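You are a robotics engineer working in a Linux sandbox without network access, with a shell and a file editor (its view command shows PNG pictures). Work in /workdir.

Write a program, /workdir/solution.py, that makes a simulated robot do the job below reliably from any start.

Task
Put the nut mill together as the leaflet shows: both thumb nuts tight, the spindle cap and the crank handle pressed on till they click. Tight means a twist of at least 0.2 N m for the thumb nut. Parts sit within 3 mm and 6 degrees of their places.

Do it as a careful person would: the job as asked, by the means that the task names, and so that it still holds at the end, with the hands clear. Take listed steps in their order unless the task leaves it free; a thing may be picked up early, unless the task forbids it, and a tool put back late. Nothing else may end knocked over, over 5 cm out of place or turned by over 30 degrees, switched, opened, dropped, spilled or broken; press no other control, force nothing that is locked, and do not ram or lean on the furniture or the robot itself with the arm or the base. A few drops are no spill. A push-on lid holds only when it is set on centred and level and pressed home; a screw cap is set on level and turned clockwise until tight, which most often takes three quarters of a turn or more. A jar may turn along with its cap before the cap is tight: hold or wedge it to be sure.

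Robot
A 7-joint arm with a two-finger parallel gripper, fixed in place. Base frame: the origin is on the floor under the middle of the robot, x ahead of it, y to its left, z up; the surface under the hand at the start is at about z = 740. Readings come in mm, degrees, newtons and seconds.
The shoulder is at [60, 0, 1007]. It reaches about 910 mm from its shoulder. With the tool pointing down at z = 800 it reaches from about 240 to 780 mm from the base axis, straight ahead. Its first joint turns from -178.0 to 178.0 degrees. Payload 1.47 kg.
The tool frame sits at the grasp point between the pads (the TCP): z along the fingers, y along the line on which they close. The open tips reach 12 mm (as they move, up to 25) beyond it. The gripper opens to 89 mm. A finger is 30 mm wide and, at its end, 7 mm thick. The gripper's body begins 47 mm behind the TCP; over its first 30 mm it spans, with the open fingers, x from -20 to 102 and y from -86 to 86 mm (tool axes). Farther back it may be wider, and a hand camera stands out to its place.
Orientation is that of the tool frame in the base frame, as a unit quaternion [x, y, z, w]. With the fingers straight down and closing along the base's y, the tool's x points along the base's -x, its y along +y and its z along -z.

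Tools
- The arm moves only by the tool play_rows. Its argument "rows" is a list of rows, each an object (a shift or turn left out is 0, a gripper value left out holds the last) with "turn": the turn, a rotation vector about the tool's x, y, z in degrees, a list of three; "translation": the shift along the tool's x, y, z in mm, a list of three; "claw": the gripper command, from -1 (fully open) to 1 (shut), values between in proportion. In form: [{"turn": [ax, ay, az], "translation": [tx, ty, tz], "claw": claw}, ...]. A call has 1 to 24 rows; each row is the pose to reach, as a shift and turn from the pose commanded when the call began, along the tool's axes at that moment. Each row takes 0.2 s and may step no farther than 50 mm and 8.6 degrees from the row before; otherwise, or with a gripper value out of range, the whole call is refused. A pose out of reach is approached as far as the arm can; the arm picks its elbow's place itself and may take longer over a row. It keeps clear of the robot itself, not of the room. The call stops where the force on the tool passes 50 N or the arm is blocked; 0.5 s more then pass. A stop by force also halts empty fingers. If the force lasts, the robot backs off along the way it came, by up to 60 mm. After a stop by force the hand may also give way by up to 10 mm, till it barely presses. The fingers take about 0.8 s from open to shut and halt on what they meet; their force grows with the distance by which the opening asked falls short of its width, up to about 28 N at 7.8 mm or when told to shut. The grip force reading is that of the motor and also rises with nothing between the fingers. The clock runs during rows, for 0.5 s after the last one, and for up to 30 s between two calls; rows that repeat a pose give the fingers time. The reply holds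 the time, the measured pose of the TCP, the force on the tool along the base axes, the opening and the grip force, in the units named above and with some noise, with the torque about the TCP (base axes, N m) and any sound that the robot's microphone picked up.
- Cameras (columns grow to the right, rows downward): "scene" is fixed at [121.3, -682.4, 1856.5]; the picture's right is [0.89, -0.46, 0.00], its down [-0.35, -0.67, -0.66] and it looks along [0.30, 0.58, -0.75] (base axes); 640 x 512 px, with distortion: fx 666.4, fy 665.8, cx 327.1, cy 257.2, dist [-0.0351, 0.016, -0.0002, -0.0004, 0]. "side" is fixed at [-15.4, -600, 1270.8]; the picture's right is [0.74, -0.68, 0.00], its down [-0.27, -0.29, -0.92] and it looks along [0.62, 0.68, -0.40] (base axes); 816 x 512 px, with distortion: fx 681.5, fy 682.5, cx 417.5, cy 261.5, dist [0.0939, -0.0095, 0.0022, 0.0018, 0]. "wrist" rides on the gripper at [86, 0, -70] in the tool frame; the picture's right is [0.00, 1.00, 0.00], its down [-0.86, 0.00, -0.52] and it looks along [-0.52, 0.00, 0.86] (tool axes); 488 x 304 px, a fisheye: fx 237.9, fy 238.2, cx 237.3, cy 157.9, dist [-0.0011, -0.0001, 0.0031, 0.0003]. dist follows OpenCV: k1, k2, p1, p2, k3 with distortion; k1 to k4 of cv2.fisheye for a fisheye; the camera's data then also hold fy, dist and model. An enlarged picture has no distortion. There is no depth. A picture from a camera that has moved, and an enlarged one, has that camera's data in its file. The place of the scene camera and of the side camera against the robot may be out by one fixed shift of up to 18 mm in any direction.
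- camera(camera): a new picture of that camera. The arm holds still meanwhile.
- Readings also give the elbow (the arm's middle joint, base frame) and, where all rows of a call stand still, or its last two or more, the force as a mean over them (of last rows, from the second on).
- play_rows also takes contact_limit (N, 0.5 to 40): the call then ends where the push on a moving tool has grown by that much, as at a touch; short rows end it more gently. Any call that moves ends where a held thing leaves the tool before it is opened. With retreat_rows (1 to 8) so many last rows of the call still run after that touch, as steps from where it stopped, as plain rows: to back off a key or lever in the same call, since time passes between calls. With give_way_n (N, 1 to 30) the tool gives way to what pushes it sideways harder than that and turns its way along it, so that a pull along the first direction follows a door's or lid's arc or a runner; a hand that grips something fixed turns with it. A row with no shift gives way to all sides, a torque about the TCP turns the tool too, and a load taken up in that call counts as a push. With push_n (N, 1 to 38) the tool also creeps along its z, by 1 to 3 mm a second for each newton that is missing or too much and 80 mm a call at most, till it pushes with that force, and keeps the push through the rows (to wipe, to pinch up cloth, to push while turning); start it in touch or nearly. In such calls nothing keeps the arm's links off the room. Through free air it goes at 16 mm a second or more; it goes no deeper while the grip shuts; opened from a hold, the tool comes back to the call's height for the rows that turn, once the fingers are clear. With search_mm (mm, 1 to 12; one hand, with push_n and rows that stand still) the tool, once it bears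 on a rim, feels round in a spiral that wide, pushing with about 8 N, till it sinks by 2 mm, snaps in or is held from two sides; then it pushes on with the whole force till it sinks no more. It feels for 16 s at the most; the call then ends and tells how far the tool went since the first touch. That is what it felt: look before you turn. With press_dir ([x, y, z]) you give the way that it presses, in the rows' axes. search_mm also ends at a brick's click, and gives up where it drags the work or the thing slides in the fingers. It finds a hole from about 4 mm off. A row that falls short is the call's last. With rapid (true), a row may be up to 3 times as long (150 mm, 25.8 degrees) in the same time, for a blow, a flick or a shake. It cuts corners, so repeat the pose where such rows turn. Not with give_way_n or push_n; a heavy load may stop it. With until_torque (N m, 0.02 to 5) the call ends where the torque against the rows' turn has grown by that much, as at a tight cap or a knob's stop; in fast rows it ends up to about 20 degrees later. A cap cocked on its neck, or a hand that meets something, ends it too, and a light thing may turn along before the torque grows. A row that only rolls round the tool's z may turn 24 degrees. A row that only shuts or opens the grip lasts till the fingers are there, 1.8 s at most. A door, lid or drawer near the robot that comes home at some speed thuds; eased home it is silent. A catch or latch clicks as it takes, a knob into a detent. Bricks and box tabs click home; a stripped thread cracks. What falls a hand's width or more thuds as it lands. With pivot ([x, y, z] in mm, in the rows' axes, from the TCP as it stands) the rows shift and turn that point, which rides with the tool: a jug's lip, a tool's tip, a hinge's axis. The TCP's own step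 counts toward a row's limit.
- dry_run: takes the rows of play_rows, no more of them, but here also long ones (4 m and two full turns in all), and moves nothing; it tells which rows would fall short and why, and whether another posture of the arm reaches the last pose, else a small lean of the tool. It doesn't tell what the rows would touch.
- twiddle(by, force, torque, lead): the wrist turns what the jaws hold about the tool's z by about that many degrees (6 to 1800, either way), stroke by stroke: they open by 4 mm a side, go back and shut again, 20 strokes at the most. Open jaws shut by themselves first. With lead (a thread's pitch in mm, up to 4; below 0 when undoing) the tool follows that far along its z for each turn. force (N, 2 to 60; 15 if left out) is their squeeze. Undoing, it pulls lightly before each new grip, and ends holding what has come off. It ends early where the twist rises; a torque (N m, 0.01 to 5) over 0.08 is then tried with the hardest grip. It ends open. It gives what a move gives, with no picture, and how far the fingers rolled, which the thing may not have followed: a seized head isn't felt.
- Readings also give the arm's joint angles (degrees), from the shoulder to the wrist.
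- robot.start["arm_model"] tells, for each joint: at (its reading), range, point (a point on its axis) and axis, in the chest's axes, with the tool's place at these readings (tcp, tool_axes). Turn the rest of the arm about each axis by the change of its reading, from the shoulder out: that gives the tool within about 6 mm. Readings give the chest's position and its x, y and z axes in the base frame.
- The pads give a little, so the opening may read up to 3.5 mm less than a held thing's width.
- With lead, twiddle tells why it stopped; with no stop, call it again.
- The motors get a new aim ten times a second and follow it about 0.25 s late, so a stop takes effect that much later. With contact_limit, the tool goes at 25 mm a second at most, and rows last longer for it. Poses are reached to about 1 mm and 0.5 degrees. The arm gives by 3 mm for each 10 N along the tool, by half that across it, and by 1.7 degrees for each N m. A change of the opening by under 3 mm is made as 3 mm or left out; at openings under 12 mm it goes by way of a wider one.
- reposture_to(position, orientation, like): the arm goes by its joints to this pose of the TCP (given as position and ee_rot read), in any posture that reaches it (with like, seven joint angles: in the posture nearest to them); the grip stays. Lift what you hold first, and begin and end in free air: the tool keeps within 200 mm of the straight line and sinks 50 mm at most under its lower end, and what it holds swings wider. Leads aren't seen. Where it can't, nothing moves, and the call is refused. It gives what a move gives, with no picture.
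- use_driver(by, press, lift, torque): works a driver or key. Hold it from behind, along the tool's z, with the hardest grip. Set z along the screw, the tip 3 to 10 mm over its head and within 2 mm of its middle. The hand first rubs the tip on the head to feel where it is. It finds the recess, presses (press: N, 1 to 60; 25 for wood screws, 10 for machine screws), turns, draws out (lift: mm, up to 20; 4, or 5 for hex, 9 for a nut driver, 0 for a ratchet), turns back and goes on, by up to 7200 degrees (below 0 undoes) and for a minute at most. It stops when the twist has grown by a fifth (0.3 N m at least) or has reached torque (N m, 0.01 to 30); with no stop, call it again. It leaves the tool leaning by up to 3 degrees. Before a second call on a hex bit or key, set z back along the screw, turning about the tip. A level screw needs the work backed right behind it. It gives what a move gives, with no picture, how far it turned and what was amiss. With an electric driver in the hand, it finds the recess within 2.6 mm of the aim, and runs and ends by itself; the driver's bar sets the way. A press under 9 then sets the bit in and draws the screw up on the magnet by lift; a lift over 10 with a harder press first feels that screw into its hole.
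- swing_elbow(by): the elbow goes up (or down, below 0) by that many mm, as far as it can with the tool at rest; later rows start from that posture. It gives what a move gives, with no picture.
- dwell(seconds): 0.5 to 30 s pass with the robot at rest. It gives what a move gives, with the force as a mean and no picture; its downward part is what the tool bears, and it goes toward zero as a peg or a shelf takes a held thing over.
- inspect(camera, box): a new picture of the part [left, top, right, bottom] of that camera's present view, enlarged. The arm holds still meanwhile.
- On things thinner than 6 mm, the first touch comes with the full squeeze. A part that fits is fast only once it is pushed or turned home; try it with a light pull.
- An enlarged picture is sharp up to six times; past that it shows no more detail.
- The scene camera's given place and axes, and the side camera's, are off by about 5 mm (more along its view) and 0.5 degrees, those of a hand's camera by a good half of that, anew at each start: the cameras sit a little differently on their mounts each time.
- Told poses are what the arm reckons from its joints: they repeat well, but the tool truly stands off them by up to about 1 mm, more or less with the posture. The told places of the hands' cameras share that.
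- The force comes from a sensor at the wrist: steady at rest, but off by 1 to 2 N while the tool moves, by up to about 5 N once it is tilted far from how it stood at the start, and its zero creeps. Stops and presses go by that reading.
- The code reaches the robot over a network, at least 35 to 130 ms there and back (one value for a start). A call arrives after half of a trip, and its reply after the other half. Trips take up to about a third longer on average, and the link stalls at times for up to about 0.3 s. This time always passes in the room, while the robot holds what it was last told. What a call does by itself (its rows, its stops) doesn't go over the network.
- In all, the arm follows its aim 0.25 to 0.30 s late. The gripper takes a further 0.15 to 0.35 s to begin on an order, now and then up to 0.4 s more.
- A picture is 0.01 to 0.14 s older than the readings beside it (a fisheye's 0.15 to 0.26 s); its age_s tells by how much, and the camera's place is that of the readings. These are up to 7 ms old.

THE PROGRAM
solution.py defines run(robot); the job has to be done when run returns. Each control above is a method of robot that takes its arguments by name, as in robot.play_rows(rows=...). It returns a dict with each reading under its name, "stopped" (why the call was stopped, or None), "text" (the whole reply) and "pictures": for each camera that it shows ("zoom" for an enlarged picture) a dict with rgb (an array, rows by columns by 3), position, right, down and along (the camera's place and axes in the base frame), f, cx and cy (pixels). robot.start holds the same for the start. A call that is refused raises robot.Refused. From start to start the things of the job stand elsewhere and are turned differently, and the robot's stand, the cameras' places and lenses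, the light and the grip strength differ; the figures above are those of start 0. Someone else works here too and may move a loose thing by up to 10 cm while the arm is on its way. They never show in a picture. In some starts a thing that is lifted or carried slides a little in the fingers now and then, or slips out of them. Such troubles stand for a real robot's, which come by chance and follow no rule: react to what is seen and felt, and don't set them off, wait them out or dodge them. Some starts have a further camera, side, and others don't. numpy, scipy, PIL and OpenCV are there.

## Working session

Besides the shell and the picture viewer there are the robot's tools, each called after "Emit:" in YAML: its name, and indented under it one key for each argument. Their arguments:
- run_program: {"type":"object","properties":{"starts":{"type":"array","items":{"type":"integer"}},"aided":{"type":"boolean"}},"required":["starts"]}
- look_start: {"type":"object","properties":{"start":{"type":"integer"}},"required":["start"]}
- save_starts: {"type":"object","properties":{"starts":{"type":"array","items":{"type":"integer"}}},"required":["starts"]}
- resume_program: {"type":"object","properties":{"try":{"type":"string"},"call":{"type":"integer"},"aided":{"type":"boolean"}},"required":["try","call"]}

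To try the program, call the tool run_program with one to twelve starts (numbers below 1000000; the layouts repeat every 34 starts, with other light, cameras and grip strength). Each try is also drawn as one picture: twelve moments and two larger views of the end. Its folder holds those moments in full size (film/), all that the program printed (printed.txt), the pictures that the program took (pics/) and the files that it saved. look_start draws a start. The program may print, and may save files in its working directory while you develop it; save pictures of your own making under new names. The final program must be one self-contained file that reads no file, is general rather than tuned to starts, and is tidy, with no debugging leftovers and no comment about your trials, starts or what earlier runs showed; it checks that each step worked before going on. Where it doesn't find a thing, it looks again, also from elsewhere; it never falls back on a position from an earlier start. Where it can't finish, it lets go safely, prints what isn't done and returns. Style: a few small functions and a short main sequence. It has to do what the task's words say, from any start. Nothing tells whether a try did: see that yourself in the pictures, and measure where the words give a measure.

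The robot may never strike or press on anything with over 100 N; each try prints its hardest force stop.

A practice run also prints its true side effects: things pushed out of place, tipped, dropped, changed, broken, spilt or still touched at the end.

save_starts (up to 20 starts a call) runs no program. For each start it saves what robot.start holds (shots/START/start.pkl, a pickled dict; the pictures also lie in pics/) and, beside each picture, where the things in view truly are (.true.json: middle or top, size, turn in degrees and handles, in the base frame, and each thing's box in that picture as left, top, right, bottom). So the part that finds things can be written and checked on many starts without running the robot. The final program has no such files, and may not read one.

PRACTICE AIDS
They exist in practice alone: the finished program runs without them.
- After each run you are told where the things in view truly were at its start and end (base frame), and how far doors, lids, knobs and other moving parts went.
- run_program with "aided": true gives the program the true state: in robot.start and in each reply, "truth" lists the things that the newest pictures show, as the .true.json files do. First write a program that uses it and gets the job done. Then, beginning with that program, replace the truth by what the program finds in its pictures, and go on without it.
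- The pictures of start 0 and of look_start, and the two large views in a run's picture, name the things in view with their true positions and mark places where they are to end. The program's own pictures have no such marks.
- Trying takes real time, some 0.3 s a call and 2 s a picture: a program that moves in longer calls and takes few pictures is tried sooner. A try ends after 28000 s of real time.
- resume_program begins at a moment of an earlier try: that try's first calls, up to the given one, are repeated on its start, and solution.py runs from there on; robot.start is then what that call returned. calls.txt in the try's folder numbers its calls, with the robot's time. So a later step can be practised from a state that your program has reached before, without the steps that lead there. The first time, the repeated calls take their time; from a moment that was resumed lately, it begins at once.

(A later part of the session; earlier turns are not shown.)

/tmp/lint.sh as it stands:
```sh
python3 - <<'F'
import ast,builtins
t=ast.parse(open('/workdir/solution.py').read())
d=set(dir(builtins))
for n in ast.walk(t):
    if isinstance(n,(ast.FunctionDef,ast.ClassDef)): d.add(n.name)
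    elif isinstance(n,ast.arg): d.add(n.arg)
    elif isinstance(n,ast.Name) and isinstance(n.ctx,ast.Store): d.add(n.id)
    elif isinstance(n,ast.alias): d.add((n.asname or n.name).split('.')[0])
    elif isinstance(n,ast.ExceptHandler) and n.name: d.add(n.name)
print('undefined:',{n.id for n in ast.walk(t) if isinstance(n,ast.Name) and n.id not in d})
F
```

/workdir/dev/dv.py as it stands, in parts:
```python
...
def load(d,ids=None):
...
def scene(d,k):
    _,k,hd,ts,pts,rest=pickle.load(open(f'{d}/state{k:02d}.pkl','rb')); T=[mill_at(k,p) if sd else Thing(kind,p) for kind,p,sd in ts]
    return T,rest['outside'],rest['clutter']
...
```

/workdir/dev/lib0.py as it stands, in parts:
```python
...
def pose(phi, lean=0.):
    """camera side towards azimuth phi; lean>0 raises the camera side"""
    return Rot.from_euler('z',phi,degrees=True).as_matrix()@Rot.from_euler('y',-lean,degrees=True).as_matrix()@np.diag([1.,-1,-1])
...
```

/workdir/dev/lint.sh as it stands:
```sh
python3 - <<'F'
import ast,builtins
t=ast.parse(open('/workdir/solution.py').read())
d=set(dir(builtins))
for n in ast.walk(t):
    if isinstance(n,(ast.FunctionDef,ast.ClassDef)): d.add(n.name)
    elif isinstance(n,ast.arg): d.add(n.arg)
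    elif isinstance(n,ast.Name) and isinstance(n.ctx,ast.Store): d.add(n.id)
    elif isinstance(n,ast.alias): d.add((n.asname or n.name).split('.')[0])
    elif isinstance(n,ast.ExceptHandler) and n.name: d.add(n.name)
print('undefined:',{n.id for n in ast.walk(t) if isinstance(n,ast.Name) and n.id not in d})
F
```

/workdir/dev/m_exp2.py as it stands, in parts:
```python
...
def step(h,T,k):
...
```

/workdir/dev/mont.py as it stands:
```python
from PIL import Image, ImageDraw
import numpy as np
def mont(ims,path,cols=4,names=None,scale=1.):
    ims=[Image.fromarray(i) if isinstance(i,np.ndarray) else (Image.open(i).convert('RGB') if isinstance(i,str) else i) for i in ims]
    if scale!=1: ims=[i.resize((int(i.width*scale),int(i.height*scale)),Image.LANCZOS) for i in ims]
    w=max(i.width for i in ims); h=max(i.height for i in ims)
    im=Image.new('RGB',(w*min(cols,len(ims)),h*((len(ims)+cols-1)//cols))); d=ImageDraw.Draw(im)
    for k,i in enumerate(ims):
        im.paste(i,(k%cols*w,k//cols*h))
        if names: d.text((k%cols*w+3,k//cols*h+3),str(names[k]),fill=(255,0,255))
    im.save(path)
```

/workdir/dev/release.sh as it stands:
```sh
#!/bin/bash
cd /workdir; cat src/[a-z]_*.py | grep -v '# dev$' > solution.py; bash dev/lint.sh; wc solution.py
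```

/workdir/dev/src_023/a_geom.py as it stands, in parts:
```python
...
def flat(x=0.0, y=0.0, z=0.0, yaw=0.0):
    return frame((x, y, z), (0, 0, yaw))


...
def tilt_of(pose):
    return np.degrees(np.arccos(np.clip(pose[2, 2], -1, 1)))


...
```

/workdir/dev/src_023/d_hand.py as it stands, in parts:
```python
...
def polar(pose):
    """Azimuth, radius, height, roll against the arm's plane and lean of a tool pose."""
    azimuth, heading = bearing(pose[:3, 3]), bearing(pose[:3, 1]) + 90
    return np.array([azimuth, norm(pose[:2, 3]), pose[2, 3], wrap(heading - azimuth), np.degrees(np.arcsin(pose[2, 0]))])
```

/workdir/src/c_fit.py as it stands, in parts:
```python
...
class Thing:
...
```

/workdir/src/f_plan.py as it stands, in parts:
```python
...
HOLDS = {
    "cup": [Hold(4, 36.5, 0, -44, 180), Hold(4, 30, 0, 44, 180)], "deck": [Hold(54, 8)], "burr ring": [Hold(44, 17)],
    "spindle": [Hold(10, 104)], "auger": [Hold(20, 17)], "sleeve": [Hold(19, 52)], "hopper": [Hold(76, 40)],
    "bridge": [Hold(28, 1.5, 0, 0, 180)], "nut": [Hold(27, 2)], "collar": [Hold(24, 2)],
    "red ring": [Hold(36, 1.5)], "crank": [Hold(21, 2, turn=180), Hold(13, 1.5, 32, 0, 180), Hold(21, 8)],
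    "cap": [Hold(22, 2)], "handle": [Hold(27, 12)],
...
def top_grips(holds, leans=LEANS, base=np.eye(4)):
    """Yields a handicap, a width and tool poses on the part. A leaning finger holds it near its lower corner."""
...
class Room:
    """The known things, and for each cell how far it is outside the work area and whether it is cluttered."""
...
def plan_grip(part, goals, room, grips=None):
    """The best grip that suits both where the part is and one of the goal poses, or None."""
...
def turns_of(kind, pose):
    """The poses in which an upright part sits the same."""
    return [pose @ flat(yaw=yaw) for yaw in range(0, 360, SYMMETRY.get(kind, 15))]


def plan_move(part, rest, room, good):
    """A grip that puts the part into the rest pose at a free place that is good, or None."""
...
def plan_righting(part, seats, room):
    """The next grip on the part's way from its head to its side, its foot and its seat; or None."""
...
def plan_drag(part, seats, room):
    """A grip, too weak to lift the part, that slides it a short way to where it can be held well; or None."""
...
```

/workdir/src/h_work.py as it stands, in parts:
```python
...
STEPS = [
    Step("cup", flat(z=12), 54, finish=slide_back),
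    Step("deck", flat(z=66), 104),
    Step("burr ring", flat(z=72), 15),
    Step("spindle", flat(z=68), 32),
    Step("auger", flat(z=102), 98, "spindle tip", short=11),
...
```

```bash
cd /workdir; cat src/d_hand.py src/e_find.py
```

```text
# ---------------------------------------------------------------- the arm

SHOTS = []  # dev
class Mishap(Exception):
    """Something did not go as planned."""


def require(fact, otherwise):
    if not fact:
        raise Mishap(otherwise)


class Hand:
    """Moves the tool to poses in the base frame and takes pictures with the wrist camera."""

    def __init__(self, robot):
        self.robot, self.load, self.held, self.clicked = robot, None, None, False
        self.read(robot.start)
        self.aim = self.pose
        self.lens = robot.start["pictures"]["wrist"]
        self.mount = inv(self.pose) @ camera_pose(self.lens)

    def read(self, reply):
        self.reply = reply
        self.pose = frame(reply["position"], Rotation.from_quat(reply["ee_rot"]).as_rotvec(degrees=True))
        self.opening, self.joints = reply["gripper_width"], reply["joint angles"]
        self.force = np.array(reply.get("mean force", reply["contact_force"]))
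        self.clicked |= "snap" in reply["text"]
        if self.load:
            self.load.pose = self.pose @ self.held
        if extra(self): log("      >", [x[:150] for x in extra(self)], self.force, self.opening)  # dev
        return reply["stopped"]

    def do(self, control, **arguments):
        try:
            return self.read(getattr(self.robot, control)(**arguments))
        except self.robot.Refused as refusal:
            raise Mishap(f"the robot refuses: {refusal}") from None

    def follow(self, poses, opening=None, **options):
        """Plays the poses as rows; returns why the arm stopped, if it did."""
        for first in range(0, len(poses), 24):
            steps = inv(self.aim) @ np.array(poses[first:first + 24])
            rows = [{"translation": s[:3, 3].tolist(), "turn": turn_of(s).tolist()} for s in steps]
            if opening is not None:
                rows[0]["claw"] = float(np.clip(1 - opening / 44.5, -1, 1))
            stopped = self.do("play_rows", rows=rows, **options)
            self.aim = self.pose if stopped else self.aim @ steps[-1]
            if self.load and self.opening < self.least:
                self.load = None
                raise Mishap("the part has slipped out of the fingers")
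            if stopped:
                return stopped
        return None

    def travel(self, poses, opening=None):
        """A move through free air that ends at rest."""
        stopped = self.follow(poses + poses[-1:] * 2, opening)
        require(not stopped, stopped)
        if norm(self.pose[:3, 3] - self.aim[:3, 3]) > 8:
            self.aim = self.pose
            raise Mishap("the arm does not get there")

    def line(self, goal, step=30, opening=None):
        self.travel(straight(self.aim, goal, step), opening)

    def rise(self, height):
        """Goes up until the TCP is that high over the table, gently at first."""
        total = TABLE + height - self.aim[2, 3]
        if total > 1:
            heights = [h for h in (6, 14, 24, 38) if h < total] + list(np.arange(total, 38, -30)[::-1])
            self.travel([raised(self.aim, h) for h in heights or [total]])

    def swing(self, goal, opening=None):
        """Goes round the arm's column, and keeps the wrist off the end of its travel."""
        start, end = polar(self.aim), polar(goal)
        start[3] += 360 * round((-self.joints[6] - start[3]) / 360)
        change = abs(end - start)
        n = int(max(np.hypot(norm(change[1:3]), np.radians(change[0]) * max(start[1], end[1])) / 40,
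                    norm([abs((end - start)[[0, 3]].sum()), change[4]]) / 7.5)) + 1
        way = [raised(hand_pose(apply(flat(yaw=azimuth), (radius, 0, z)), azimuth + roll, lean), 0)
               for azimuth, radius, z, roll, lean in np.linspace(start, end, n + 1)[1:-1]]
        self.travel([pose for leg in zip([self.aim] + way, way + [goal]) for pose in straight(*leg, 45)], opening)

    def feel(self, goal, step, limit):
        """Goes straight towards the goal; tells whether something stopped the tool."""
        stopped = self.follow(straight(self.aim, goal, step), contact_limit=limit)
        self.follow([self.aim] * 2)
        log("      feel", bool(stopped), "left", (self.pose - goal)[:3, 3], "f", self.force, self.opening)  # dev
        return bool(stopped)

    def meets(self, goal, step, limit):
        """Like feel, but a touch counts only if it is felt again on going on slowly."""
        return self.feel(goal, step, limit) and self.feel(goal, 1, limit)

    def grasp(self, thing, grip):
        """Shuts the fingers, which centres the thing between them."""
        self.follow([self.aim], 0)
        log("   grasped", self.opening, self.force)  # dev
        require(abs(self.opening - grip.width) < 3, f"the {thing.kind} is not in the fingers")
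        held = inv(self.pose) @ thing.pose
        self.load, self.held, self.least = thing, frame((0, -(held @ grip.tool)[1, 3], 0)) @ held, grip.width / 2
        self.clicked, self.taken_from = False, thing.pose
        self.pads = flat(*apply(grip.tool, (0, 0, tip_reach(grip.width) - 6)), bearing(grip.tool[:3, 1]) + 90)

    def release(self):
        self.load = None
        self.follow([self.aim], open_for(self.opening))

    def twiddle(self, **how):
        """Turns the load, which stays where it is; returns why the turning stopped, if it did."""
        self.load = None
        stopped = self.do("twiddle", **how)
        self.aim = self.pose
        return stopped

    def bring(self, pose):
        """The tool pose that puts the load at that pose."""
        return pose @ inv(self.held)

    def untwist(self, goal):
        """Takes the goal pose in the arm's plain posture, elbow up."""
        azimuth, _, _, roll, _ = polar(goal)
        self.do("reposture_to", position=goal[:3, 3].tolist(), like=[azimuth, -5, 0, 105, 0, 70, -roll],
                orientation=Rotation.from_matrix(goal[:3, :3]).as_quat().tolist())
        self.aim = goal

    def twisted(self):
        """Whether the elbow has drifted out of the plane between shoulder and tool."""
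        return abs(apply(flat(yaw=-bearing(self.pose[:3, 3])), self.reply["elbow"])[1]) > 45 or abs(self.joints[2]) > 60

    def picture(self, box):
        picture = self.robot.inspect(camera="wrist", box=[int(v) for v in box])["pictures"]["zoom"]
        SHOTS.append((self.pose, self.opening))  # dev
        return View(picture, self.pose, self.mount, self.opening)

    def look(self, thing, margin):
        """An enlarged picture of the thing and margin mm around it."""
        local = apply(inv(self.pose @ self.mount), thing.skin)
        off_axis = norm(local[:, :2]) + 1e-9
        pixels = local[:, :2] * (np.arctan2(off_axis, local[:, 2]) / off_axis * self.lens["f"])[:, None]
        pixels += self.lens["cx"], self.lens["cy"]
        pad = max(margin * self.lens["f"] / norm(local).min(), 12)
        size = np.array(self.lens["rgb"].shape[1::-1])
        return self.picture([*np.clip(pixels.min(0) - pad, 0, size - 40), *np.clip(pixels.max(0) + pad, 40, size)])


def straight(start, goal, step=30):
    shift, turn = goal[:3, 3] - start[:3, 3], turn_of(inv(start) @ goal)
    n = int(max(norm(shift) / step, norm(turn) / 8)) + 1
    return [frame(shift * k / n) @ start @ frame(turn=turn * k / n) for k in range(1, n + 1)]


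def polar(pose):
    """Azimuth, radius, height, roll against the arm's plane and lean of a tool pose."""
    azimuth, heading = bearing(pose[:3, 3]), bearing(pose[:3, 1]) + 90
    return np.array([azimuth, norm(pose[:2, 3]), pose[2, 3], wrap(heading - azimuth), np.degrees(np.arcsin(pose[2, 0]))])


# ---------------------------------------------------------------- finding the parts

CELL = 2.0
CELLS = np.stack(np.meshgrid(np.arange(180, 980, CELL), np.arange(-700, 700, CELL)), -1)
# Brightness, redness and blueness against the table, as logarithms; the most telling shapes come first.
COLOURS = {
    "base": (-0.5, -0.22, -0.1), "cup": (-0.41, 0.19, -0.24), "deck": (-0.32, -0.22, -0.1),
    "hopper": (-1.0, 0.44, -0.28), "bridge": (-0.4, -0.23, -0.12), "red ring": (-0.7, 0.8, -0.04),
    "nut": (-0.25, 0.23, -0.8), "collar": (-0.3, -0.35, 0.37), "burr ring": (-0.22, 0, 0),
    "spindle": (-0.24, 0.02, 0), "sleeve": (-0.83, 0, 0), "auger": (0.13, 0.02, -0.03), "crank": (-0.57, 0, 0.04),
    "handle": (-0.48, 0.22, -0.15), "cap": (-0.72, 0, 0),
}


def plane(height, cells=CELLS):
    return np.dstack([cells, np.full(cells.shape[:2], TABLE + height)])


def at_cells(chart, points):
    return sample(chart, (np.atleast_2d(points)[:, :2] - CELLS[0, 0]) / CELL)[:, 0]


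def peaks(chart, count, apart):
    """The cells with the highest values."""
    for _ in range(count):
        peak = np.unravel_index(chart.argmax(), chart.shape)
        yield peak
        chart = np.where(norm(CELLS - CELLS[peak]) < apart, -np.inf, chart)


def level_edges(views, height):
    """Picture edges gathered on a level plane. Only edges that really lie in the plane add up on it."""
    points, total, count = plane(height), np.zeros(CELLS.shape, np.float32), np.zeros(CELLS.shape[:2], np.float32)
    for view in views:
        rows, columns = np.nonzero(view.inside(view.pixels(points[::8, ::8])))
        if len(rows):
            part = tuple(slice(max(8 * k.min() - 8, 0), 8 * k.max() + 8) for k in (rows, columns))
            pixels = view.pixels(cv2.resize(points[part], None, fx=2, fy=2))
            field = edge_field(sample(view.image, pixels), 0.9) * view.inside(pixels)[..., None]
            total[part] += cv2.resize(field, None, fx=0.5, fy=0.5, interpolation=cv2.INTER_AREA)
            count[part] += view.inside(pixels[::2, ::2])
    field = np.pad(total / np.maximum(count, 1)[..., None], ((128, 128), (128, 128), (0, 0)))
    return field.transpose(2, 0, 1).copy()


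def unexplained(views, known):
    """For each cell, how strongly all pictures of it show edges that belong to no known thing."""
    cells = CELLS[::2, ::2]
    least = np.full(cells.shape[:2], np.inf, np.float32)
    for view in views:
        seen = cv2.erode(view.sees(plane(2, cells), known).astype(np.uint8), np.ones((5, 5))) > 0
        strength = cv2.GaussianBlur(norm(edge_field(view.image, 1.2)), (0, 0), 4)
        least[seen] = np.minimum(least, sample(strength, view.pixels(plane(10, cells)))[..., 0])[seen]
    return cv2.resize(np.where(np.isfinite(least), least, 0), None, fx=2, fy=2)


class Survey:
    """Pictures of the table from above, and the parts that they may show."""

    def __init__(self, views):
        self.views = views
        self.edges = functools.lru_cache(14)(functools.partial(level_edges, views))

    def match(self, rows):
        height, width = CELLS.shape[:2]
        score = np.zeros((height, width), np.float32)
        for x, y, z, tx, ty, _ in rows:
            i, j = round(y / CELL) + 128, round(x / CELL) + 128
            field = self.edges(2 * round(z / 2))[:, i:i + height, j:j + width]
            score += cv2.addWeighted(field[0], ty * ty - tx * tx, field[1], -2 * tx * ty, 0)
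        return score / len(rows)

    def standing(self, kind, shape=None, yaws=None, barred=False):
        """Yields the upright poses at which the shape's level edges are met best."""
        shape = shape or SHAPES["spindle in stand" if kind == "spindle" else kind]
        lift = -shape.skin[:, 2].min() * (kind == "spindle")
        rows = shape.outline(1e4 * UP)
        rows = rows[~shape.hides(rows[:, :3], 1e4 * UP, -0.25)] + (0, 0, lift, 0, 0, 0)
        rows = rows[(abs(rows[:, 5]) < 0.3) & ((rows[:, 2] > 3) | (kind == "cap"))]
        rows = rows[::len(rows) // 90 + 1]
        best, turn = np.full(CELLS.shape[:2], -1.0), np.zeros(CELLS.shape[:2])
        for yaw in np.arange(0, SYMMETRY.get(kind, 1), 4) if yaws is None else yaws:
            score = self.match(apply(flat(yaw=yaw), rows.reshape(-1, 2, 3)).reshape(-1, 6))
            turn[score > best], best = yaw, np.maximum(best, score)
        for peak in peaks(np.where(barred, -1, best), 4 if kind in SYMMETRY else 16, 14):
            yield Thing(kind, flat(*CELLS[peak], TABLE + lift, turn[peak]), shape)

    def lying(self, kind, known, barred):
        """Yields the poses on its side or its head in which the part best fits what is new on the table."""
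        size = SHAPES[kind].top
        shifts = shift_grid(10 + 2 * round(size / 7), 2, (-7, 0, 7))
        novelty = cv2.GaussianBlur(np.where(barred, 0, unexplained(self.views, known)), (0, 0), 4)
        for peak, rest in itertools.product(peaks(novelty, 7, 20 + size / 5), LYING[kind]):
            things = [Thing(kind, flat(yaw=yaw) @ rest) for yaw in range(0, 360 if tilt_of(rest) < 135 else 1, 20)]
            things = [Thing(kind, flat(*CELLS[peak] - thing.middle[:2]) @ thing.pose) for thing in things]
            views, near = self.showing(things[0])[:3], [t for t in known if norm(t.place[:2] - CELLS[peak]) < 200]
            yield from sorted(things, key=lambda thing: -snap(thing, views, shifts, near, 1.5, thing.level))[:4]

    def showing(self, thing):
        return [view for view in self.views if view.inside(view.pixels(np.r_[thing.middle[:2], TABLE + 15]))]

    def choose(self, candidates, known, blur=1.0):
        """The candidate that the pictures bear out best and that is clear of the known things, or None."""
        best, most = None, 0.24 + 0.12 * blur
        scores = []  # dev
        for thing in candidates:
            views = self.showing(thing)
            if views and not any(overlaps(thing, other) for other in known):
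                yaws = [0] if not thing.oriented else range(-6, 7, 2) if thing.lying else range(-2, 3)
                score = snap(thing, views, shift_grid(4 * blur, blur, np.multiply(yaws, blur)), known, blur, thing.level)
                score -= colour_gap(thing, views)
                scores.append((score, colour_gap(thing, views), thing))  # dev
                if score > most:
                    best, most = thing, score
        log("find", best and best.kind, *["| %.2f %.2f %s %s" % (s, g, t.middle[:2].round(), round(bearing(t.pose[:3, 2])) if t.lying else "up") for s, g, t in sorted(scores, key=lambda x: -x[0])[:4]])  # dev
        if best and best.kind == "cup":
            turn_to_knob(best, self.showing(best))
        if best and best.kind == "cap" and abs(best.pose[2, 2]) > 0.7:
            turn_to_bore(best, self.showing(best))
        return best

    def leaflet(self):
        """Its ruled lines give its plane; sliding it along them gives its ends."""
        leaflet = next(self.standing("leaflet", yaws=np.arange(-160, -40, 1.5), barred=norm(CELLS) < 550))
        snap(leaflet, self.views, shift_grid(4, 1, (-1, -0.5, 0, 0.5, 1)))
        for _ in range(2):
            score = snap(leaflet, self.views, np.array([flat(x) for x in range(-250, 251)]))
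        log("leaflet", float(score), leaflet.place, yaw_of(leaflet.pose))  # dev
        return [leaflet] if score > 0.3 else []


def colour_gap(thing, views):
    """By how much the colour of the thing's lower part is wrong for its kind."""
    skin = thing.skin[thing.skin[:, 2] < TABLE + 65]
    middle, tints = (skin.min(0) + skin.max(0)) / 2, []
    around = middle + (skin - middle) * (1 + 24 / norm(skin - middle)[:, None])
    around[:, 2] = TABLE
    for view in views:
        own, table = (np.median(sample(view.image, view.pixels(p)), 0) for p in (middle + 0.8 * (skin - middle), around))
        red, green, blue = own - table
        tints.append((green, red - green, blue - green))
    known = np.array(COLOURS[thing.kind])
    gap = np.median(tints, 0) - known
    shade = max(0, abs(gap[0]) - (0.6 if thing.lying else 0.25))
    return shade / 2 + max(0, norm(gap[1:]) - 0.06 - 0.25 * norm(known[1:]))


def overlaps(thing, other):
    def core_in(a, b):
        core = 0.6 * a.shape.skin + 0.4 * a.shape.skin.mean(0)
        return b.shape.distance(apply(inv(b.pose) @ a.pose, core)).min() < 0

    return norm(thing.place - other.place) < 300 and (core_in(thing, other) or core_in(other, thing))


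def turn_to_knob(cup, views):
    """A cup looks the same from both ends but for its knob."""
    poses = [cup.pose, cup.pose @ flat(yaw=180)]
    knobs = [Thing("knob", pose @ frame((0, -46, 24), (90, 0, 0))) for pose in poses]
    body = Thing("cup", cup.pose, Shape().box((-40, 40), (-45, 45), (0, 48)))
    scores = [snap(knob, views, shift_grid(1, 1), [body]) for knob in knobs]
    log("knob", np.array(scores))  # dev
    cup.pose = poses[np.argmax(scores)]


def turn_to_bore(cap, views):
    """A cap on its head has the outline of an upright one, but a dark middle."""
    ring = np.array([apply(flat(yaw=yaw), (1, 0, 0)) for yaw in range(0, 360, 30)])
    inner, outer = (np.median([sample(v.image, v.pixels(cap.middle + 8 * UP + r * ring)) for v in views]) for r in (2.5, 8))
    if (outer - inner > 0.5) != cap.lying:
        cap.pose = cap.pose @ frame(cap.shape.top * UP, (180, 0, 0))


def calibrate(base, around, survey):
    """Fits the camera mount and the base. In views from all around, the mount's error averages out."""
    sightings = [Thing("base", base.pose) for _ in around]
    for sighting, view in zip(sightings, around):
        snap(sighting, [view], shift_grid(24, 1.5, (-3, 0, 3)), blur=2)
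    base.pose = flat(*np.mean([s.place for s in sightings], 0), yaw_of(base.pose))
    around[0].mount[:3, 3] += np.mean([(base.place - s.place) @ v.tool[:3, :3] for s, v in zip(sightings, around)], 0)
    snap(base, around, shift_grid(2, 1, np.arange(-4, 4.1)))
    return refine([base], around + survey.showing(base), reaches=(3, 3, 2, 2, 1.2, 1.2, 0.8, 0.5, 0.5), calibrate=True)
```

```bash
cd /workdir; cat src/c_fit.py; cat dev/common.py dev/m_full.py dev/m_lay.py dev/dv.py dev/t_lie.py
```

```text
# ---------------------------------------------------------------- measuring in pictures

class Thing:
    def __init__(self, kind, pose, shape=None):
        self.kind, self.pose, self.shape = kind, pose, shape or SHAPES[kind]

    @property
    def place(self):
        return self.pose[:3, 3]

    @property
    def skin(self):
        return apply(self.pose, self.shape.skin)

    @property
    def middle(self):
        return (self.skin.min(0) + self.skin.max(0)) / 2

    @property
    def lying(self):
        return tilt_of(self.pose) > 45

    @property
    def oriented(self):
        """Whether it matters how the thing is turned on the table."""
        return abs(self.pose[2, 2]) < 0.7 or self.kind in SYMMETRY

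    @property
    def level(self):
        """A level frame at the thing's middle, relative to the thing."""
        return inv(self.pose) @ flat(*self.middle)


def camera_pose(picture):
    pose = np.eye(4)
    axes = np.array([picture["right"], picture["down"], picture["along"]]).T
    pose[:3, :3] = Rotation.from_matrix(axes).as_matrix()
    pose[:3, 3] = picture["position"]
    return pose


def edge_field(image, blur):
    """Edge direction as a doubled angle, of length near 1 on any clear edge."""
    gx, gy = (cv2.Sobel(image, -1, *order, scale=1 / 8) for order in ((1, 0), (0, 1)))
    xx, yy, xy = (cv2.transform(product, np.ones((1, 3))) for product in (gx * gx, gy * gy, gx * gy))
    field = np.dstack([xx - yy, 2 * xy]) / (xx + yy + 0.035 ** 2)[..., None]
    return cv2.GaussianBlur(field, (0, 0), blur)


def sample(image, pixels):
    grid = pixels.reshape(len(pixels), -1, 2).astype(np.float32)
    values = cv2.remap(image, grid, None, cv2.INTER_LINEAR, borderMode=cv2.BORDER_REPLICATE)
    return values.reshape(*pixels.shape[:-1], -1)


class View:
    """An enlarged wrist picture. mount is the camera's pose on the tool, shared by all views."""

    def __init__(self, picture, tool, mount, opening):
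        self.tool, self.mount, self.fingers = tool, mount, gripper_shape(round(opening), False)
        self.focal, self.centre = picture["f"], np.array([picture["cx"], picture["cy"]])
        self.image = cv2.GaussianBlur(np.log(picture["rgb"].astype(np.float32) + 20), (0, 0), 0.75)

    @property
    def camera(self):
        return self.tool @ self.mount

    def pixels(self, points):
        local = cv2.transform(np.reshape(points, (-1, 1, 3)), inv(self.camera)[:3]).reshape(np.shape(points))
        scale = self.focal / local[..., 2].clip(1)
        return np.stack([local[..., 0] * scale + self.centre[0], local[..., 1] * scale + self.centre[1]], -1)

    def scale(self, point):
        """Pixels per mm at that point."""
        return self.focal / max(apply(inv(self.camera), point)[2], 1)

    def inside(self, pixels):
        u, v = pixels[..., 0], pixels[..., 1]
        return (u > 3) & (v > 3) & (u < self.image.shape[1] - 4) & (v < self.image.shape[0] - 4)

    def sees(self, points, others=()):
        seen = self.inside(self.pixels(points))
        for shape, pose in [(self.fingers, self.tool)] + [(t.shape, t.pose) for t in others]:
            back = inv(pose)
            seen[seen] = ~shape.hides(apply(back, points[seen]), apply(back, self.camera[:3, 3]), 1.0)
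        return seen

    def edges(self, thing, others=()):
        """The thing's visible edge points and tangents, in its own frame."""
        eye = apply(inv(thing.pose), self.camera[:3, 3])
        rows = thing.shape.outline(eye)
        tags = np.array(thing.shape.tags + thing.shape.cone_tags + [None], object)[:-1]  # dev
        keep = ~thing.shape.hides(rows[:, :3], eye, -0.25)
        if thing.lying and thing.kind in ("spindle", "hopper", "handle", "cap"):  # from the side, only flanks and ends show
            keep &= (abs(rows[:, 5]) > 0.3) | (rows[:, 2] < 7.5) | (rows[:, 2] > thing.shape.top - 2)
        keep &= self.sees(apply(thing.pose, rows[:, :3]), [t for t in others if t is not thing])
        self.tags = tags[keep]  # dev
        return rows[keep]

    def normals(self, pose, rows):
        pixels = self.pixels(apply(pose, rows[:, :3]))
        along = self.pixels(apply(pose, rows[:, :3] + 0.1 * rows[:, 3:])) - pixels
        return pixels, along[:, ::-1] * (1, -1) / (norm(along)[:, None] + 1e-9)

    def gaps(self, pixels, normals, reach):
        """Signed distance along each normal to the best picture edge within reach, and its weight."""
        steps = np.arange(-np.ceil(reach) - 1.5, np.ceil(reach) + 2, 0.5)
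        line = pixels[:, None] + steps[:, None] * normals[:, None]
        along = (normals[:, ::-1] * (1, -1))[:, None]
        profile = sum(sample(self.image, line + k * along) for k in (-1.5, 0, 1.5)) / 3
        slope = norm(profile[:, 2:] - profile[:, :-2])
        left, mid, right = slope[:, :-2], slope[:, 1:-1], slope[:, 2:]
        offsets = steps[2:-2] + 0.25 * (left - right) / np.minimum(left + right - 2 * mid, -1e-9)
        worth = (mid >= left) * (mid > right) * mid ** 2 / (mid ** 2 + 0.03 ** 2)
        pick = np.arange(len(pixels)), (worth * mid ** 0.3 * np.exp(-(steps[2:-2] / reach) ** 2)).argmax(1)
        return offsets[pick] * (worth[pick] > 0), worth[pick]


def twist_rows(points, directions):
    """How a shift and turn (degrees) of the points moves them along the directions."""
    return np.c_[directions, np.radians(np.cross(points, directions))]


ON_TABLE = (30, 30, 1e-3, 1e-4, 1e-4, 30)


def refine(things, views, others=(), slack=ON_TABLE, reaches=(2, 1.2, 0.8, 0.5, 0.4), calibrate=False, pivot=np.eye(4)):
    """Fits the things' poses, and if asked the camera mount, to the picture edges.

    slack is how far each shift and turn of the pivot is expected to be off. Returns the share of edge points met."""
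    spread = np.r_[(5, 5, 5, 1, 1, 1) if calibrate else [1e-5] * 6, np.tile(slack, len(things))]
    total = np.zeros(len(spread))
    for reach in reaches:
        matrix, vector, met, seen = np.diag(spread ** -2.0), -total * spread ** -2.0, 0, 0
        for view, (k, thing) in itertools.product(views, enumerate(things)):
            rows = view.edges(thing, others)
            if len(rows) < 8:
                continue
            pixels, normals = view.normals(thing.pose, rows)
            width = max(reach * view.scale(thing.place), 1.5)
            gaps, worth = view.gaps(pixels, normals, width)
            into = inv(view.camera) @ thing.pose
            local = apply(into, rows[:, :3])
            pull = np.c_[normals, -(normals * local[:, :2]).sum(1) / local[:, 2]] * view.focal / local[:, 2:]
            slopes = np.zeros((len(rows), len(spread)))
            slopes[:, :6] = -twist_rows(local, pull)
            slopes[:, 6 * k + 6:6 * k + 12] = twist_rows(apply(inv(pivot), rows[:, :3]), pull @ (into @ pivot)[:3, :3])
            weight = worth / (1 + (2 * gaps / width) ** 2) / width ** 2
            matrix += slopes.T @ (slopes * weight[:, None])
            vector += slopes.T @ (gaps * weight)
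            met, seen = met + (worth * (abs(gaps) < width)).sum(), seen + len(rows)
        step = np.linalg.solve(matrix, vector)
        total += step
        views[0].mount[:] = views[0].mount @ frame(step[:3], step[3:6])
        for thing, change in zip(things, step[6:].reshape(-1, 6)):
            thing.pose = thing.pose @ pivot @ frame(change[:3], change[3:]) @ inv(pivot)
    return met / max(seen, 30)


def snap(thing, views, shifts, others=(), blur=1.0, pivot=np.eye(4)):
    """Moves the thing by the best of the shifts of the pivot; returns how well its edges then agree."""
    score, count, shifts = np.zeros(len(shifts)), 0, pivot @ shifts @ inv(pivot)
    for view in views:
        rows = view.edges(thing, others)
        rows = rows[::len(rows) // 250 + 1]
        if len(rows) < 8:
            continue
        poses = thing.pose @ shifts
        pixels = view.pixels(rows[:, :3] @ poses[:, :3, :3].transpose(0, 2, 1) + poses[:, None, :3, 3])
        (left, top), (right, bottom) = (np.maximum(p, 0).astype(int) for p in (pixels.min((0, 1)) - 12, pixels.max((0, 1)) + 12))
        shrink = np.clip(1.2 / (blur * view.scale(thing.place)), 0.1, 1)
        small = cv2.resize(view.image[top:bottom, left:right], None, fx=shrink, fy=shrink, interpolation=cv2.INTER_AREA)
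        found = sample(edge_field(cv2.GaussianBlur(small, (0, 0), 0.75 - shrink / 2), 0.8), (pixels - (left, top) + 0.5) * shrink - 0.5)
        nx, ny = view.normals(thing.pose, rows)[1].T
        score += found[..., 0] @ (nx * nx - ny * ny) + found[..., 1] @ (2 * nx * ny)
        count += len(rows)
    if count:
        thing.pose = thing.pose @ shifts[score.argmax()]
    return score.max() / max(count, 30 * len(views), 30)


def shift_grid(reach, step, yaws=(0,)):
    line = np.arange(-reach, reach + step / 2, step)
    shifts = np.repeat([flat(yaw=yaw) for yaw in yaws], len(line) ** 2, 0)
    shifts[:, :2, 3] = np.tile(list(itertools.product(line, line)), (len(yaws), 1))
    return shifts


import pickle, json, os
from PIL import Image
np.set_printoptions(precision=2, suppress=True, linewidth=200)
NAMES={'nut mill base':'base','meal cup':'cup','mill deck':'deck','burr ring':'burr ring','burr spindle':'spindle','feed auger':'auger','copper hopper':'hopper','spacer sleeve':'sleeve','mill bridge':'bridge','blue thrust collar':'collar','red setting ring':'red ring','mill crank':'crank','thumb nut':'nut','spindle cap':'cap','handle':'handle'}
def from_truth(t):
    k=NAMES[t['name']]; off={'cup':(0,11,0),'crank':(-32.75,0,0)}.get(k,(0,0,0))
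    return Thing(k,flat(t['centre'][0],t['centre'][1],t['foot_top_z'][0],t['yaw'])@frame(off))
CALLS=[0]
class Counted:
    def __init__(s,r): s.r=r; s.start=r.start; s.Refused=r.Refused
    def __getattr__(s,n):
        def f(**k):
            out=getattr(s.r,n)(**k); CALLS[0]+=1; return out
        return f
def shot(view,things,others,name):
    im=np.clip(np.exp(view.image)-20,0,255).astype(np.uint8).copy()
    for t in things:
        rows=view.edges(t,others)
        for u,v in view.pixels(apply(t.pose,rows[:,:3])) if len(rows) else (): im[int(round(v)),int(round(u))]=(255,0,255)
    Image.fromarray(im).save('o%03d_%s.png'%(CALLS[0],name.replace(' ','_')))
def extra(h): return [l for l in h.reply['text'].split('\n') if l.split(':')[0] not in('truth','stops so far','t','position','ee_rot','contact_force','mean force','torque','gripper_width','gripper_force','joint angles','elbow','chest position','chest axes') and not l.startswith('joints allow') and 'changed by as much as was asked' not in l]
def log(*a):
    with open('log.txt','a') as f: print('[%d]'%CALLS[0],*[('%.2f'%x if isinstance(x,float) else x) for x in a],file=f)
    if a[0] in ('DONE','FAILED'): print(*a)
def versus(h,t,scene=False):
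    tr=h.robot.camera(camera='scene').get('truth',[]) if scene and AIDED[0] else h.reply.get('truth',[])
    k=t.kind
    c=[x for x in tr if NAMES.get(x['name'])==k]
    if not c: return ''
    x=min(c,key=lambda x:norm(np.array(x['centre'])-t.place)); p=from_truth(x)
    if scene:
        b=[from_truth(y) for y in tr if y['name']=='nut mill base']
        return 'TRUE %s tilt %s yaw %s'%((inv(b[0].pose)@p.pose)[:3,3].round(1) if b else x['centre'],x['tilt'],wrap(x['yaw']-yaw_of(b[0].pose)).round() if b else '')
    return 'err %s t%s'%(((t.middle-x['centre']) if t.lying else (t.place-p.place)).round(1),x['tilt'])
AIDED=[False]
def save(bench,k):
    h=bench.hand
    pickle.dump((CALLS[0],k,{a:v for a,v in h.__dict__.items() if a not in('robot','reply')},[(t.kind,t.pose,t.shape.__dict__ if t.kind=='base' else None) for t in bench.things],None,{a:v for a,v in bench.__dict__.items() if a not in ('hand','things','mill','area','stand')}),open('state%02d.pkl'%k,'wb')); log('=== step',k,'t',h.reply['t'])
def restore(robot,f):
    CALLS[0],k,d,ts,pts,rest=pickle.load(open(f,'rb')); h=Hand.__new__(Hand); h.__dict__.update(d); h.robot=robot; h.reply=robot.start
    b=Bench.__new__(Bench); b.__dict__.update(rest); b.hand=h; b.things=[]
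    for kind,p,sd in ts:
        t=Thing(kind,p)
        if sd:
            t.shape=base_shape(); b.mill=t; h.clicked=False
            for s in STEPS[:k]: t.shape.add(SHAPES[s.kind],s.seat)
        if kind=='stand': b.stand=t
        b.things.append(t)
    return b,k

MEAS=[]; FINDS=[]
def note(b,t,before,score,others):
    h=b.hand
    MEAS.append(dict(shot=len(SHOTS)-1,call=CALLS[0],kind=t.kind,before=before,after=t.pose.copy(),score=score,others=[(o.kind,o.pose.copy()) for o in others],load=h.load is t,pads=getattr(h,'pads',None),truth=h.reply.get('truth'),step=STEP[0],mount=h.mount.copy()))
STEP=[0]
RESUME=None
def run(robot):
    AIDED[0]='truth' in robot.start
    robot=Counted(robot)
    try:
        bench,first=restore(robot,RESUME) if RESUME else (Bench(Hand(robot)),0)
        for k in range(first,len(STEPS)):
            STEP[0]=k; save(bench,k); fit(bench,STEPS[k])
        log('DONE')
    except Mishap as m: log('FAILED',m)
    finally: pickle.dump((SHOTS,MEAS),open('meas.pkl','wb')); pickle.dump(FINDS,open('finds.pkl','wb'))
RESUME=None
BASES={0: (516, 129), 1: (438, 68), 2: (596, 113), 3: (530, 110), 4: (530, 60), 5: (533, 9), 6: (593, 10), 7: (574, 91), 8: (564, -27), 9: (577, 153), 10: (527, 128), 11: (574, 161), 12: (564, 126), 13: (520, 136), 14: (598, 68), 15: (610, 61), 16: (527, -4)}
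PLAN={1:['crank','cap','handle'],4:['cap','hopper','crank'],6:['cap','crank','hopper'],9:['crank','hopper','cap']}
def lay(bench,part,rng):
    hand=bench.hand; room=bench.room(part); hold=HOLDS[part.kind][0]
    if part.kind=='crank': hold=Hold(8,17,PIN,0,180)
    if part.kind=='spindle': hold=Hold(10,70)
    op=open_for(hold.width); tools=[t@flat(yaw=180) for t in next(top_grips([hold],[30]))[2]]
    c=[room.cost(part.pose@t,op) for t in tools]; k=int(np.argmin(c))
    if not np.isfinite(c[k]): return False
    tool=tools[k]; body=np.r_[apply(inv(tool),part.shape.skin),gripper_shape(op).skin]
    opts=[]
    for pl in [p for r in room.places(Thing(part.kind,LYING[part.kind][0]))[:4] for p in r]:
        t=hand_pose((0,0,0),bearing(-pl[:3,2]),58); mid=Thing(part.kind,t@inv(tool)).middle
        t[:2,3]=Thing(part.kind,pl).middle[:2]-mid[:2]; t[2,3]=TABLE+2-(body@t[2,:3]).min()
        if room.cost(t,op)<6: opts.append(t)
    if not opts: return False
    t=opts[rng.integers(len(opts))]
    take(bench,part,Grip(0,hold.width,tool,None)); carry_over(bench,t@hand.held); hand.line(raised(t,25)); hand.feel(t,4,5); hand.release(); hand.rise(CRUISE)
    return True
def relay(bench,part,rng):
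    room=bench.room(part); pl=[p for r in room.places(part) for p in r]; rng.shuffle(pl)
    for p in pl[:20]:
        if grip:=plan_grip(part,[p],room,shifting_grips(part)):
            take(bench,part,grip); set_down(bench,p); bench.hand.rise(CRUISE); return
def run(robot):
    AIDED[0]='truth' in robot.start
    robot=Counted(robot)
    try:
        bench,first=restore(robot,RESUME) if RESUME else (Bench(Hand(robot)),0)
        rng=np.random.default_rng(int(bench.mill.place[0])); hand=bench.hand
        KINDS=PLAN[min(PLAN,key=lambda n:norm(bench.mill.place[:2]-BASES[n]))]
        for kind in [k for k in KINDS if k!='spindle']:
            part=bench.part(kind)
            try:
                bench.relax_arm()
                if not lay(bench,part,rng): log('NOLAY',kind); continue
                log('LAY',kind,versus(hand,part,True))
                bench.search(part); log('FOUND',kind,part.lying,part.middle,versus(hand,part,True))
                if part.lying and rng.random()<0.4: relay(bench,part,rng); log('RELAID',versus(hand,part,True))
                step=next(s for s in STEPS if s.kind==kind)
                for _ in range(4):
                    bench.relax_arm()
                    if part.lying: make_room(bench,part,turns_of(kind,bench.mill.pose@step.seat@flat(z=step.short)))
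                log('STOOD',kind,(inv(bench.mill.pose)@part.pose)[:3,3],versus(hand,part,True))
            except Mishap as m:
                log('MISHAP',m,versus(hand,part,True)); back_off(bench)
        for k in range(first,4*('spindle' in KINDS)):
            STEP[0]=k; save(bench,k)
            if k==3:
                part=bench.part('spindle'); log('LAY spindle',lay(bench,part,rng),versus(hand,part,True)); bench.search(part)
                mount(bench,STEPS[3],part); log('END',versus(hand,part,True))
            else: fit(bench,STEPS[k])
        log('DONE')
    except Mishap as m: log('FAILED',m,versus(hand,part,True))
    finally: pickle.dump((SHOTS,MEAS),open('meas.pkl','wb')); pickle.dump(FINDS,open('finds.pkl','wb'))
import sys,pickle,glob,json; sys.path.insert(0,'/workdir/dev')
from mont import *
import numpy as np
np.set_printoptions(precision=2, suppress=True, linewidth=200)
for f in sorted(glob.glob('/workdir/src/[a-y]_*.py')): exec(compile(open(f).read(),f,'exec'))
NAMES={'nut mill base':'base','meal cup':'cup','mill deck':'deck','burr ring':'burr ring','burr spindle':'spindle','feed auger':'auger','copper hopper':'hopper','spacer sleeve':'sleeve','mill bridge':'bridge','blue thrust collar':'collar','red setting ring':'red ring','mill crank':'crank','thumb nut':'nut','spindle cap':'cap','handle':'handle'}
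def from_truth(t):
    k=NAMES[t['name']]; off={'cup':(0,11,0),'crank':(-32.75,0,0)}.get(k,(0,0,0))
    return Thing(k,flat(t['centre'][0],t['centre'][1],t['foot_top_z'][0],t['yaw'])@frame(off))
def read_pose(r):
    T=np.eye(4); T[:3,:3]=Rotation.from_quat(r['ee_rot']).as_matrix(); T[:3,3]=r['position']; return T
def overlay(view,things,others=(),up=2):
    im=np.clip(np.exp(view.image)-20,0,255).astype(np.uint8); im=cv2.resize(im,None,fx=up,fy=up,interpolation=cv2.INTER_CUBIC)
    for t in things:
        rows=view.edges(t,others)
        if len(rows):
            for u,v in (view.pixels(apply(t.pose,rows[:,:3]))+0.5)*up-0.5: cv2.circle(im,(int(round(u)),int(round(v))),1,(255,0,255),-1)
    return im
def residuals(things,views,others=(),reach=0.6,show=True):
    import collections
    D=collections.defaultdict(list)
    for v in views:
        for t in things:
            rows=v.edges(t,others); tags=v.tags
            if len(rows)<4: continue
            px,n=v.normals(t.pose,rows); g,w=v.gaps(px,n,max(reach*v.scale(t.place),1.5))
            def sl(d): return ((v.pixels(apply(t.pose,rows[:,:3]+0.1*d))-px)*n).sum(1)*10
            out=np.zeros((len(rows),3))
            for i,(r,tag) in enumerate(zip(rows,tags)):
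                if tag[0]=='circle': out[i,:2]=r[:2]-tag[3:5]
                elif tag[0]=='cone': out[i,:2]=r[:2]-tag[1:3]
                elif abs(r[5])>.5: out[i,0]=np.sign(r[0])
                else:
                    out[i,:2]=np.abs([r[4],r[3]])*np.sign(r[:2])
            out/=norm(out)[:,None]+1e-9
            a,b=sl(out),sl(np.array([0,0,1.]))
            for i,tag in enumerate(tags): D[(t.kind,tag)].append((a[i],b[i],g[i],w[i],v.scale(t.place)))
    for k,l in D.items():
        a,b,g,w,s=np.array(l).T; A=np.c_[a,b]/s[:,None]; g=g/s; x=np.zeros(2)
        for it in range(8):
            W=w/(1+((g-A@x)/(0.5 if it<2 else 0.15))**2); x=np.linalg.solve(A.T@(A*W[:,None])+np.diag([.02,.05]),A.T@(g*W))
        if len(l)>=10: print(k,'n',len(l),'w %.2f'%w.mean(),'dr %.2f dz %.2f'%tuple(x),'mad %.2f'%np.median(abs(g-A@x)))
def truth(n):
    seen={}
    for f in glob.glob(f'/workdir/shots/{n%34}/pics/*.true.json'):
        for t in json.load(open(f))['things']: seen[(t['name'],tuple(t['centre']))]=t
    return [from_truth(t) for t in seen.values()]
def load(d,ids=None):
    import re
    n=int(re.search(r'start(\d+)',d).group(1))
    s=pickle.load(open(f'/workdir/shots/{n}/start.pkl','rb'))
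    told=inv(read_pose(s))@camera_pose(s['pictures']['wrist']); mount=told.copy(); V=[]
    for k,f in enumerate(sorted(glob.glob(d+'/pics/*zoom.png'))):
        if ids is not None and k not in ids: V.append(None); continue
        p=json.load(open(f[:-3]+'json')); p['rgb']=np.array(Image.open(f).convert('RGB'))
        V.append(View(p,camera_pose(p)@inv(told),mount,89))
    return n,told,mount,V
def calib(b,V,T=()):
    for v in V: pass
    snap(b,V,shift_grid(6,1,(-2,0,2)),T,blur=2)
    return refine([b],V,T,calibrate=True,reaches=(6,5,4,3,2,2,1.2,1.2,.8,.5,.5))

def load2(d):
    told,S=pickle.load(open(d+'/shots.pkl','rb')); mount=told.copy(); V=[]
    for f,(pose,op) in zip(sorted(glob.glob(d+'/pics/*zoom.png')),S):
        p=json.load(open(f[:-3]+'json')); p['rgb']=np.array(Image.open(f).convert('RGB'))
        V.append(View(p,pose,mount,op))
    return told,mount,V
def load3(d):
    S,M=pickle.load(open(d+'/meas.pkl','rb')); Z=sorted(glob.glob(d+'/pics/*zoom.png')); Z=Z[len(Z)-len(S):]
    def view(k,mount=None):
        p=json.load(open(Z[k][:-3]+'json')); p['rgb']=np.array(Image.open(Z[k]).convert('RGB'))
        return View(p,S[k][0],(M[-1]['mount'] if mount is None else mount).copy(),S[k][1])
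    return view,M
def mill_at(step,pose):
    sh=base_shape()
    for s in STEPS[:step]: sh.add(SHAPES[s.kind],s.seat)
    return Thing('base',pose,sh)
def others_of(m): return [mill_at(m['step'],p) if k=='base' else Thing(k,p) for k,p in m['others']]
def log(*a): pass
def state(f):
    _,k,d,ts,pts,rest=pickle.load(open(f,'rb')); T=[]
    for kind,p,sd in ts:
        t=Thing(kind,p)
        if sd: t.shape=Shape(); t.shape.__dict__.update(sd)
        T.append(t)
    return T,(rest if pts is None else ConvexHull(pts)),d
def scene(d,k):
    _,k,hd,ts,pts,rest=pickle.load(open(f'{d}/state{k:02d}.pkl','rb')); T=[mill_at(k,p) if sd else Thing(kind,p) for kind,p,sd in ts]
    return T,rest['outside'],rest['clutter']
def draw(T,extra=(),clutter=None,s=0.9):
    im=np.full((int(1100*s),int(800*s),3),255,np.uint8); px=lambda p:np.c_[(p[:,0]-180)*s,(550-p[:,1])*s].astype(np.int32)
    if clutter is not None:
        for u,v in px(CELLS[clutter>0]): 
            if 0<=v<len(im) and 0<=u<im.shape[1]: im[v,u]=(255,150,150)
    for t in T:
        cv2.polylines(im,[cv2.convexHull(px(t.skin))],True,(0,0,0)); cv2.putText(im,t.kind,tuple(map(int,px(t.middle[None])[0])),0,.35,(0,0,200))
    for t in extra: cv2.polylines(im,[cv2.convexHull(px(t.skin))],True,(255,0,0))
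    return im
from dv import *
import time,collections
rng=np.random.default_rng(int(sys.argv[1])); R=collections.defaultdict(list)
for n in map(int,sys.argv[2:]):
    T,area,_=state(f'runs/017_start{n}/state00.pkl')
    for t in list(T):
        if t.kind=='stand': T.append(Thing('spindle',above(t.pose,IN_STAND)))
    mill=T[0]; mill.shape=base_shape(); out=[]; t0=time.time()
    outside=(CELLS@area.equations[:,:2].T+area.equations[:,2]).max(-1); clutter=((CELLS[...,1]>area.points[:,1].max()+15)|(CELLS[...,1]<area.points[:,1].min()-15))*1.
    for s in STEPS:
        part=next(t for t in T if t.kind==s.kind); others=[t for t in T if t is not part]
        seats=turns_of(s.kind,mill.pose@s.seat@flat(z=s.short)); room=Room(others,outside,clutter)
        for rep in range({'sleeve':2,'spindle':3}.get(s.kind,1) if s.kind in LYING else 0):
            while True:
                p=Thing(s.kind,flat(yaw=rng.uniform(0,360))@LYING[s.kind][rng.integers(len(LYING[s.kind]))]); p.pose=flat(*(part.place[:2]+rng.normal(0,45,2)-p.middle[:2]))@p.pose
                if min(t.shape.distance(apply(inv(t.pose),p.skin)).min() for t in others)>0 and at_cells(outside,p.middle)[0]<15 and not any(overlaps(p,t) for t in others): break
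            t1=time.time(); g=plan_grip(p,seats,room) if s.kind=='spindle' else plan_move(p,seats,room); how='D'
            if not g: g=plan_turn(p,seats,room); how='T' if g else 'X'
            near=min(others,key=lambda t:t.shape.distance(apply(inv(t.pose),p.skin)).min())
            R[s.kind].append(how); out.append('%s %s%s %.0fs'%(s.kind[:4],how,'%.0f'%g.cost if g else '(%s %.0f)'%(near.kind,near.shape.distance(apply(inv(near.pose),p.skin)).min()),time.time()-t1))
        T.remove(part); mill.shape.add(part.shape,s.seat)
    print(n,', '.join(out),flush=True)
print({k:''.join(sorted(v)) for k,v in R.items()})
```

```bash
cd /workdir; cat > dev/t_x.py <<'E'
from dv import *
import time
def chain(part,step,T,outside,clutter,show=True):
    mill=T[0]; out=[]
    room=Room(T,outside,clutter); seats=turns_of(step.kind,mill.pose@step.seat@flat(z=step.short))
    for _ in range(5):
        t0=time.time()
        grips=top_grips(HOLDS['nut'],(0,)) if step.kind=='nut' else None
        g=(step.kind=='spindle' or not part.lying) and plan_grip(part,seats,room,grips)
        if g: out.append('SEAT %.0f'%g.cost); return True,out
        g=plan_righting(part,seats,room); how='R'
        if not g and part.lying: g=plan_move(part,part.pose,room,lambda m:plan_righting(m,seats,room)); how='S'
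        if not g: g=plan_drag(part,seats,room); how='D'
        if not g: out.append('X %.0fs'%(time.time()-t0)); return False,out
        out.append('%s c%.0f w%d %.0fs'%(how,g.cost,g.width,time.time()-t0)+(' %s -> %s'%(polar(part.pose@g.tool).round(),polar(g.goal@g.tool).round()) if show else ''))
        part=Thing(part.kind,g.goal)
    return False,out
if __name__=='__main__':
  for d,k in (('runs/023_start39',13),('runs/023_start44',7)):
    T,o,c=scene(d,k); F=pickle.load(open(d+'/finds.pkl','rb')); step=STEPS[k]
    part=next(t for t in T if t.kind==step.kind); T.remove(part); part.pose=F[-1][5]
    print(part.kind,part.middle,tilt_of(part.pose)); print(*chain(part,step,T,o,c)[1],sep='\n')
E
bash dev/release.sh; python3 dev/t_x.py
```

```text
undefined: set()
 1454  8406 68160 solution.py
crank [ 519.49 -131.89  750.5 ] 89.99999999999999
S c4 w7 8s [-14. 546. 767. -80.  -2.] -> [ -27.  497.  767. -127.   -2.]
R c13 w8 1s [-21. 495. 768. -43.  55.] -> [ 20. 425. 774. 100. -35.]
SEAT 8
hopper [661.  -20.5 766. ] 180.0
R c7 w52 3s [ -2. 665. 794. -59. -35.] -> [ 26. 641. 785. -26.  55.]
X 0s
```

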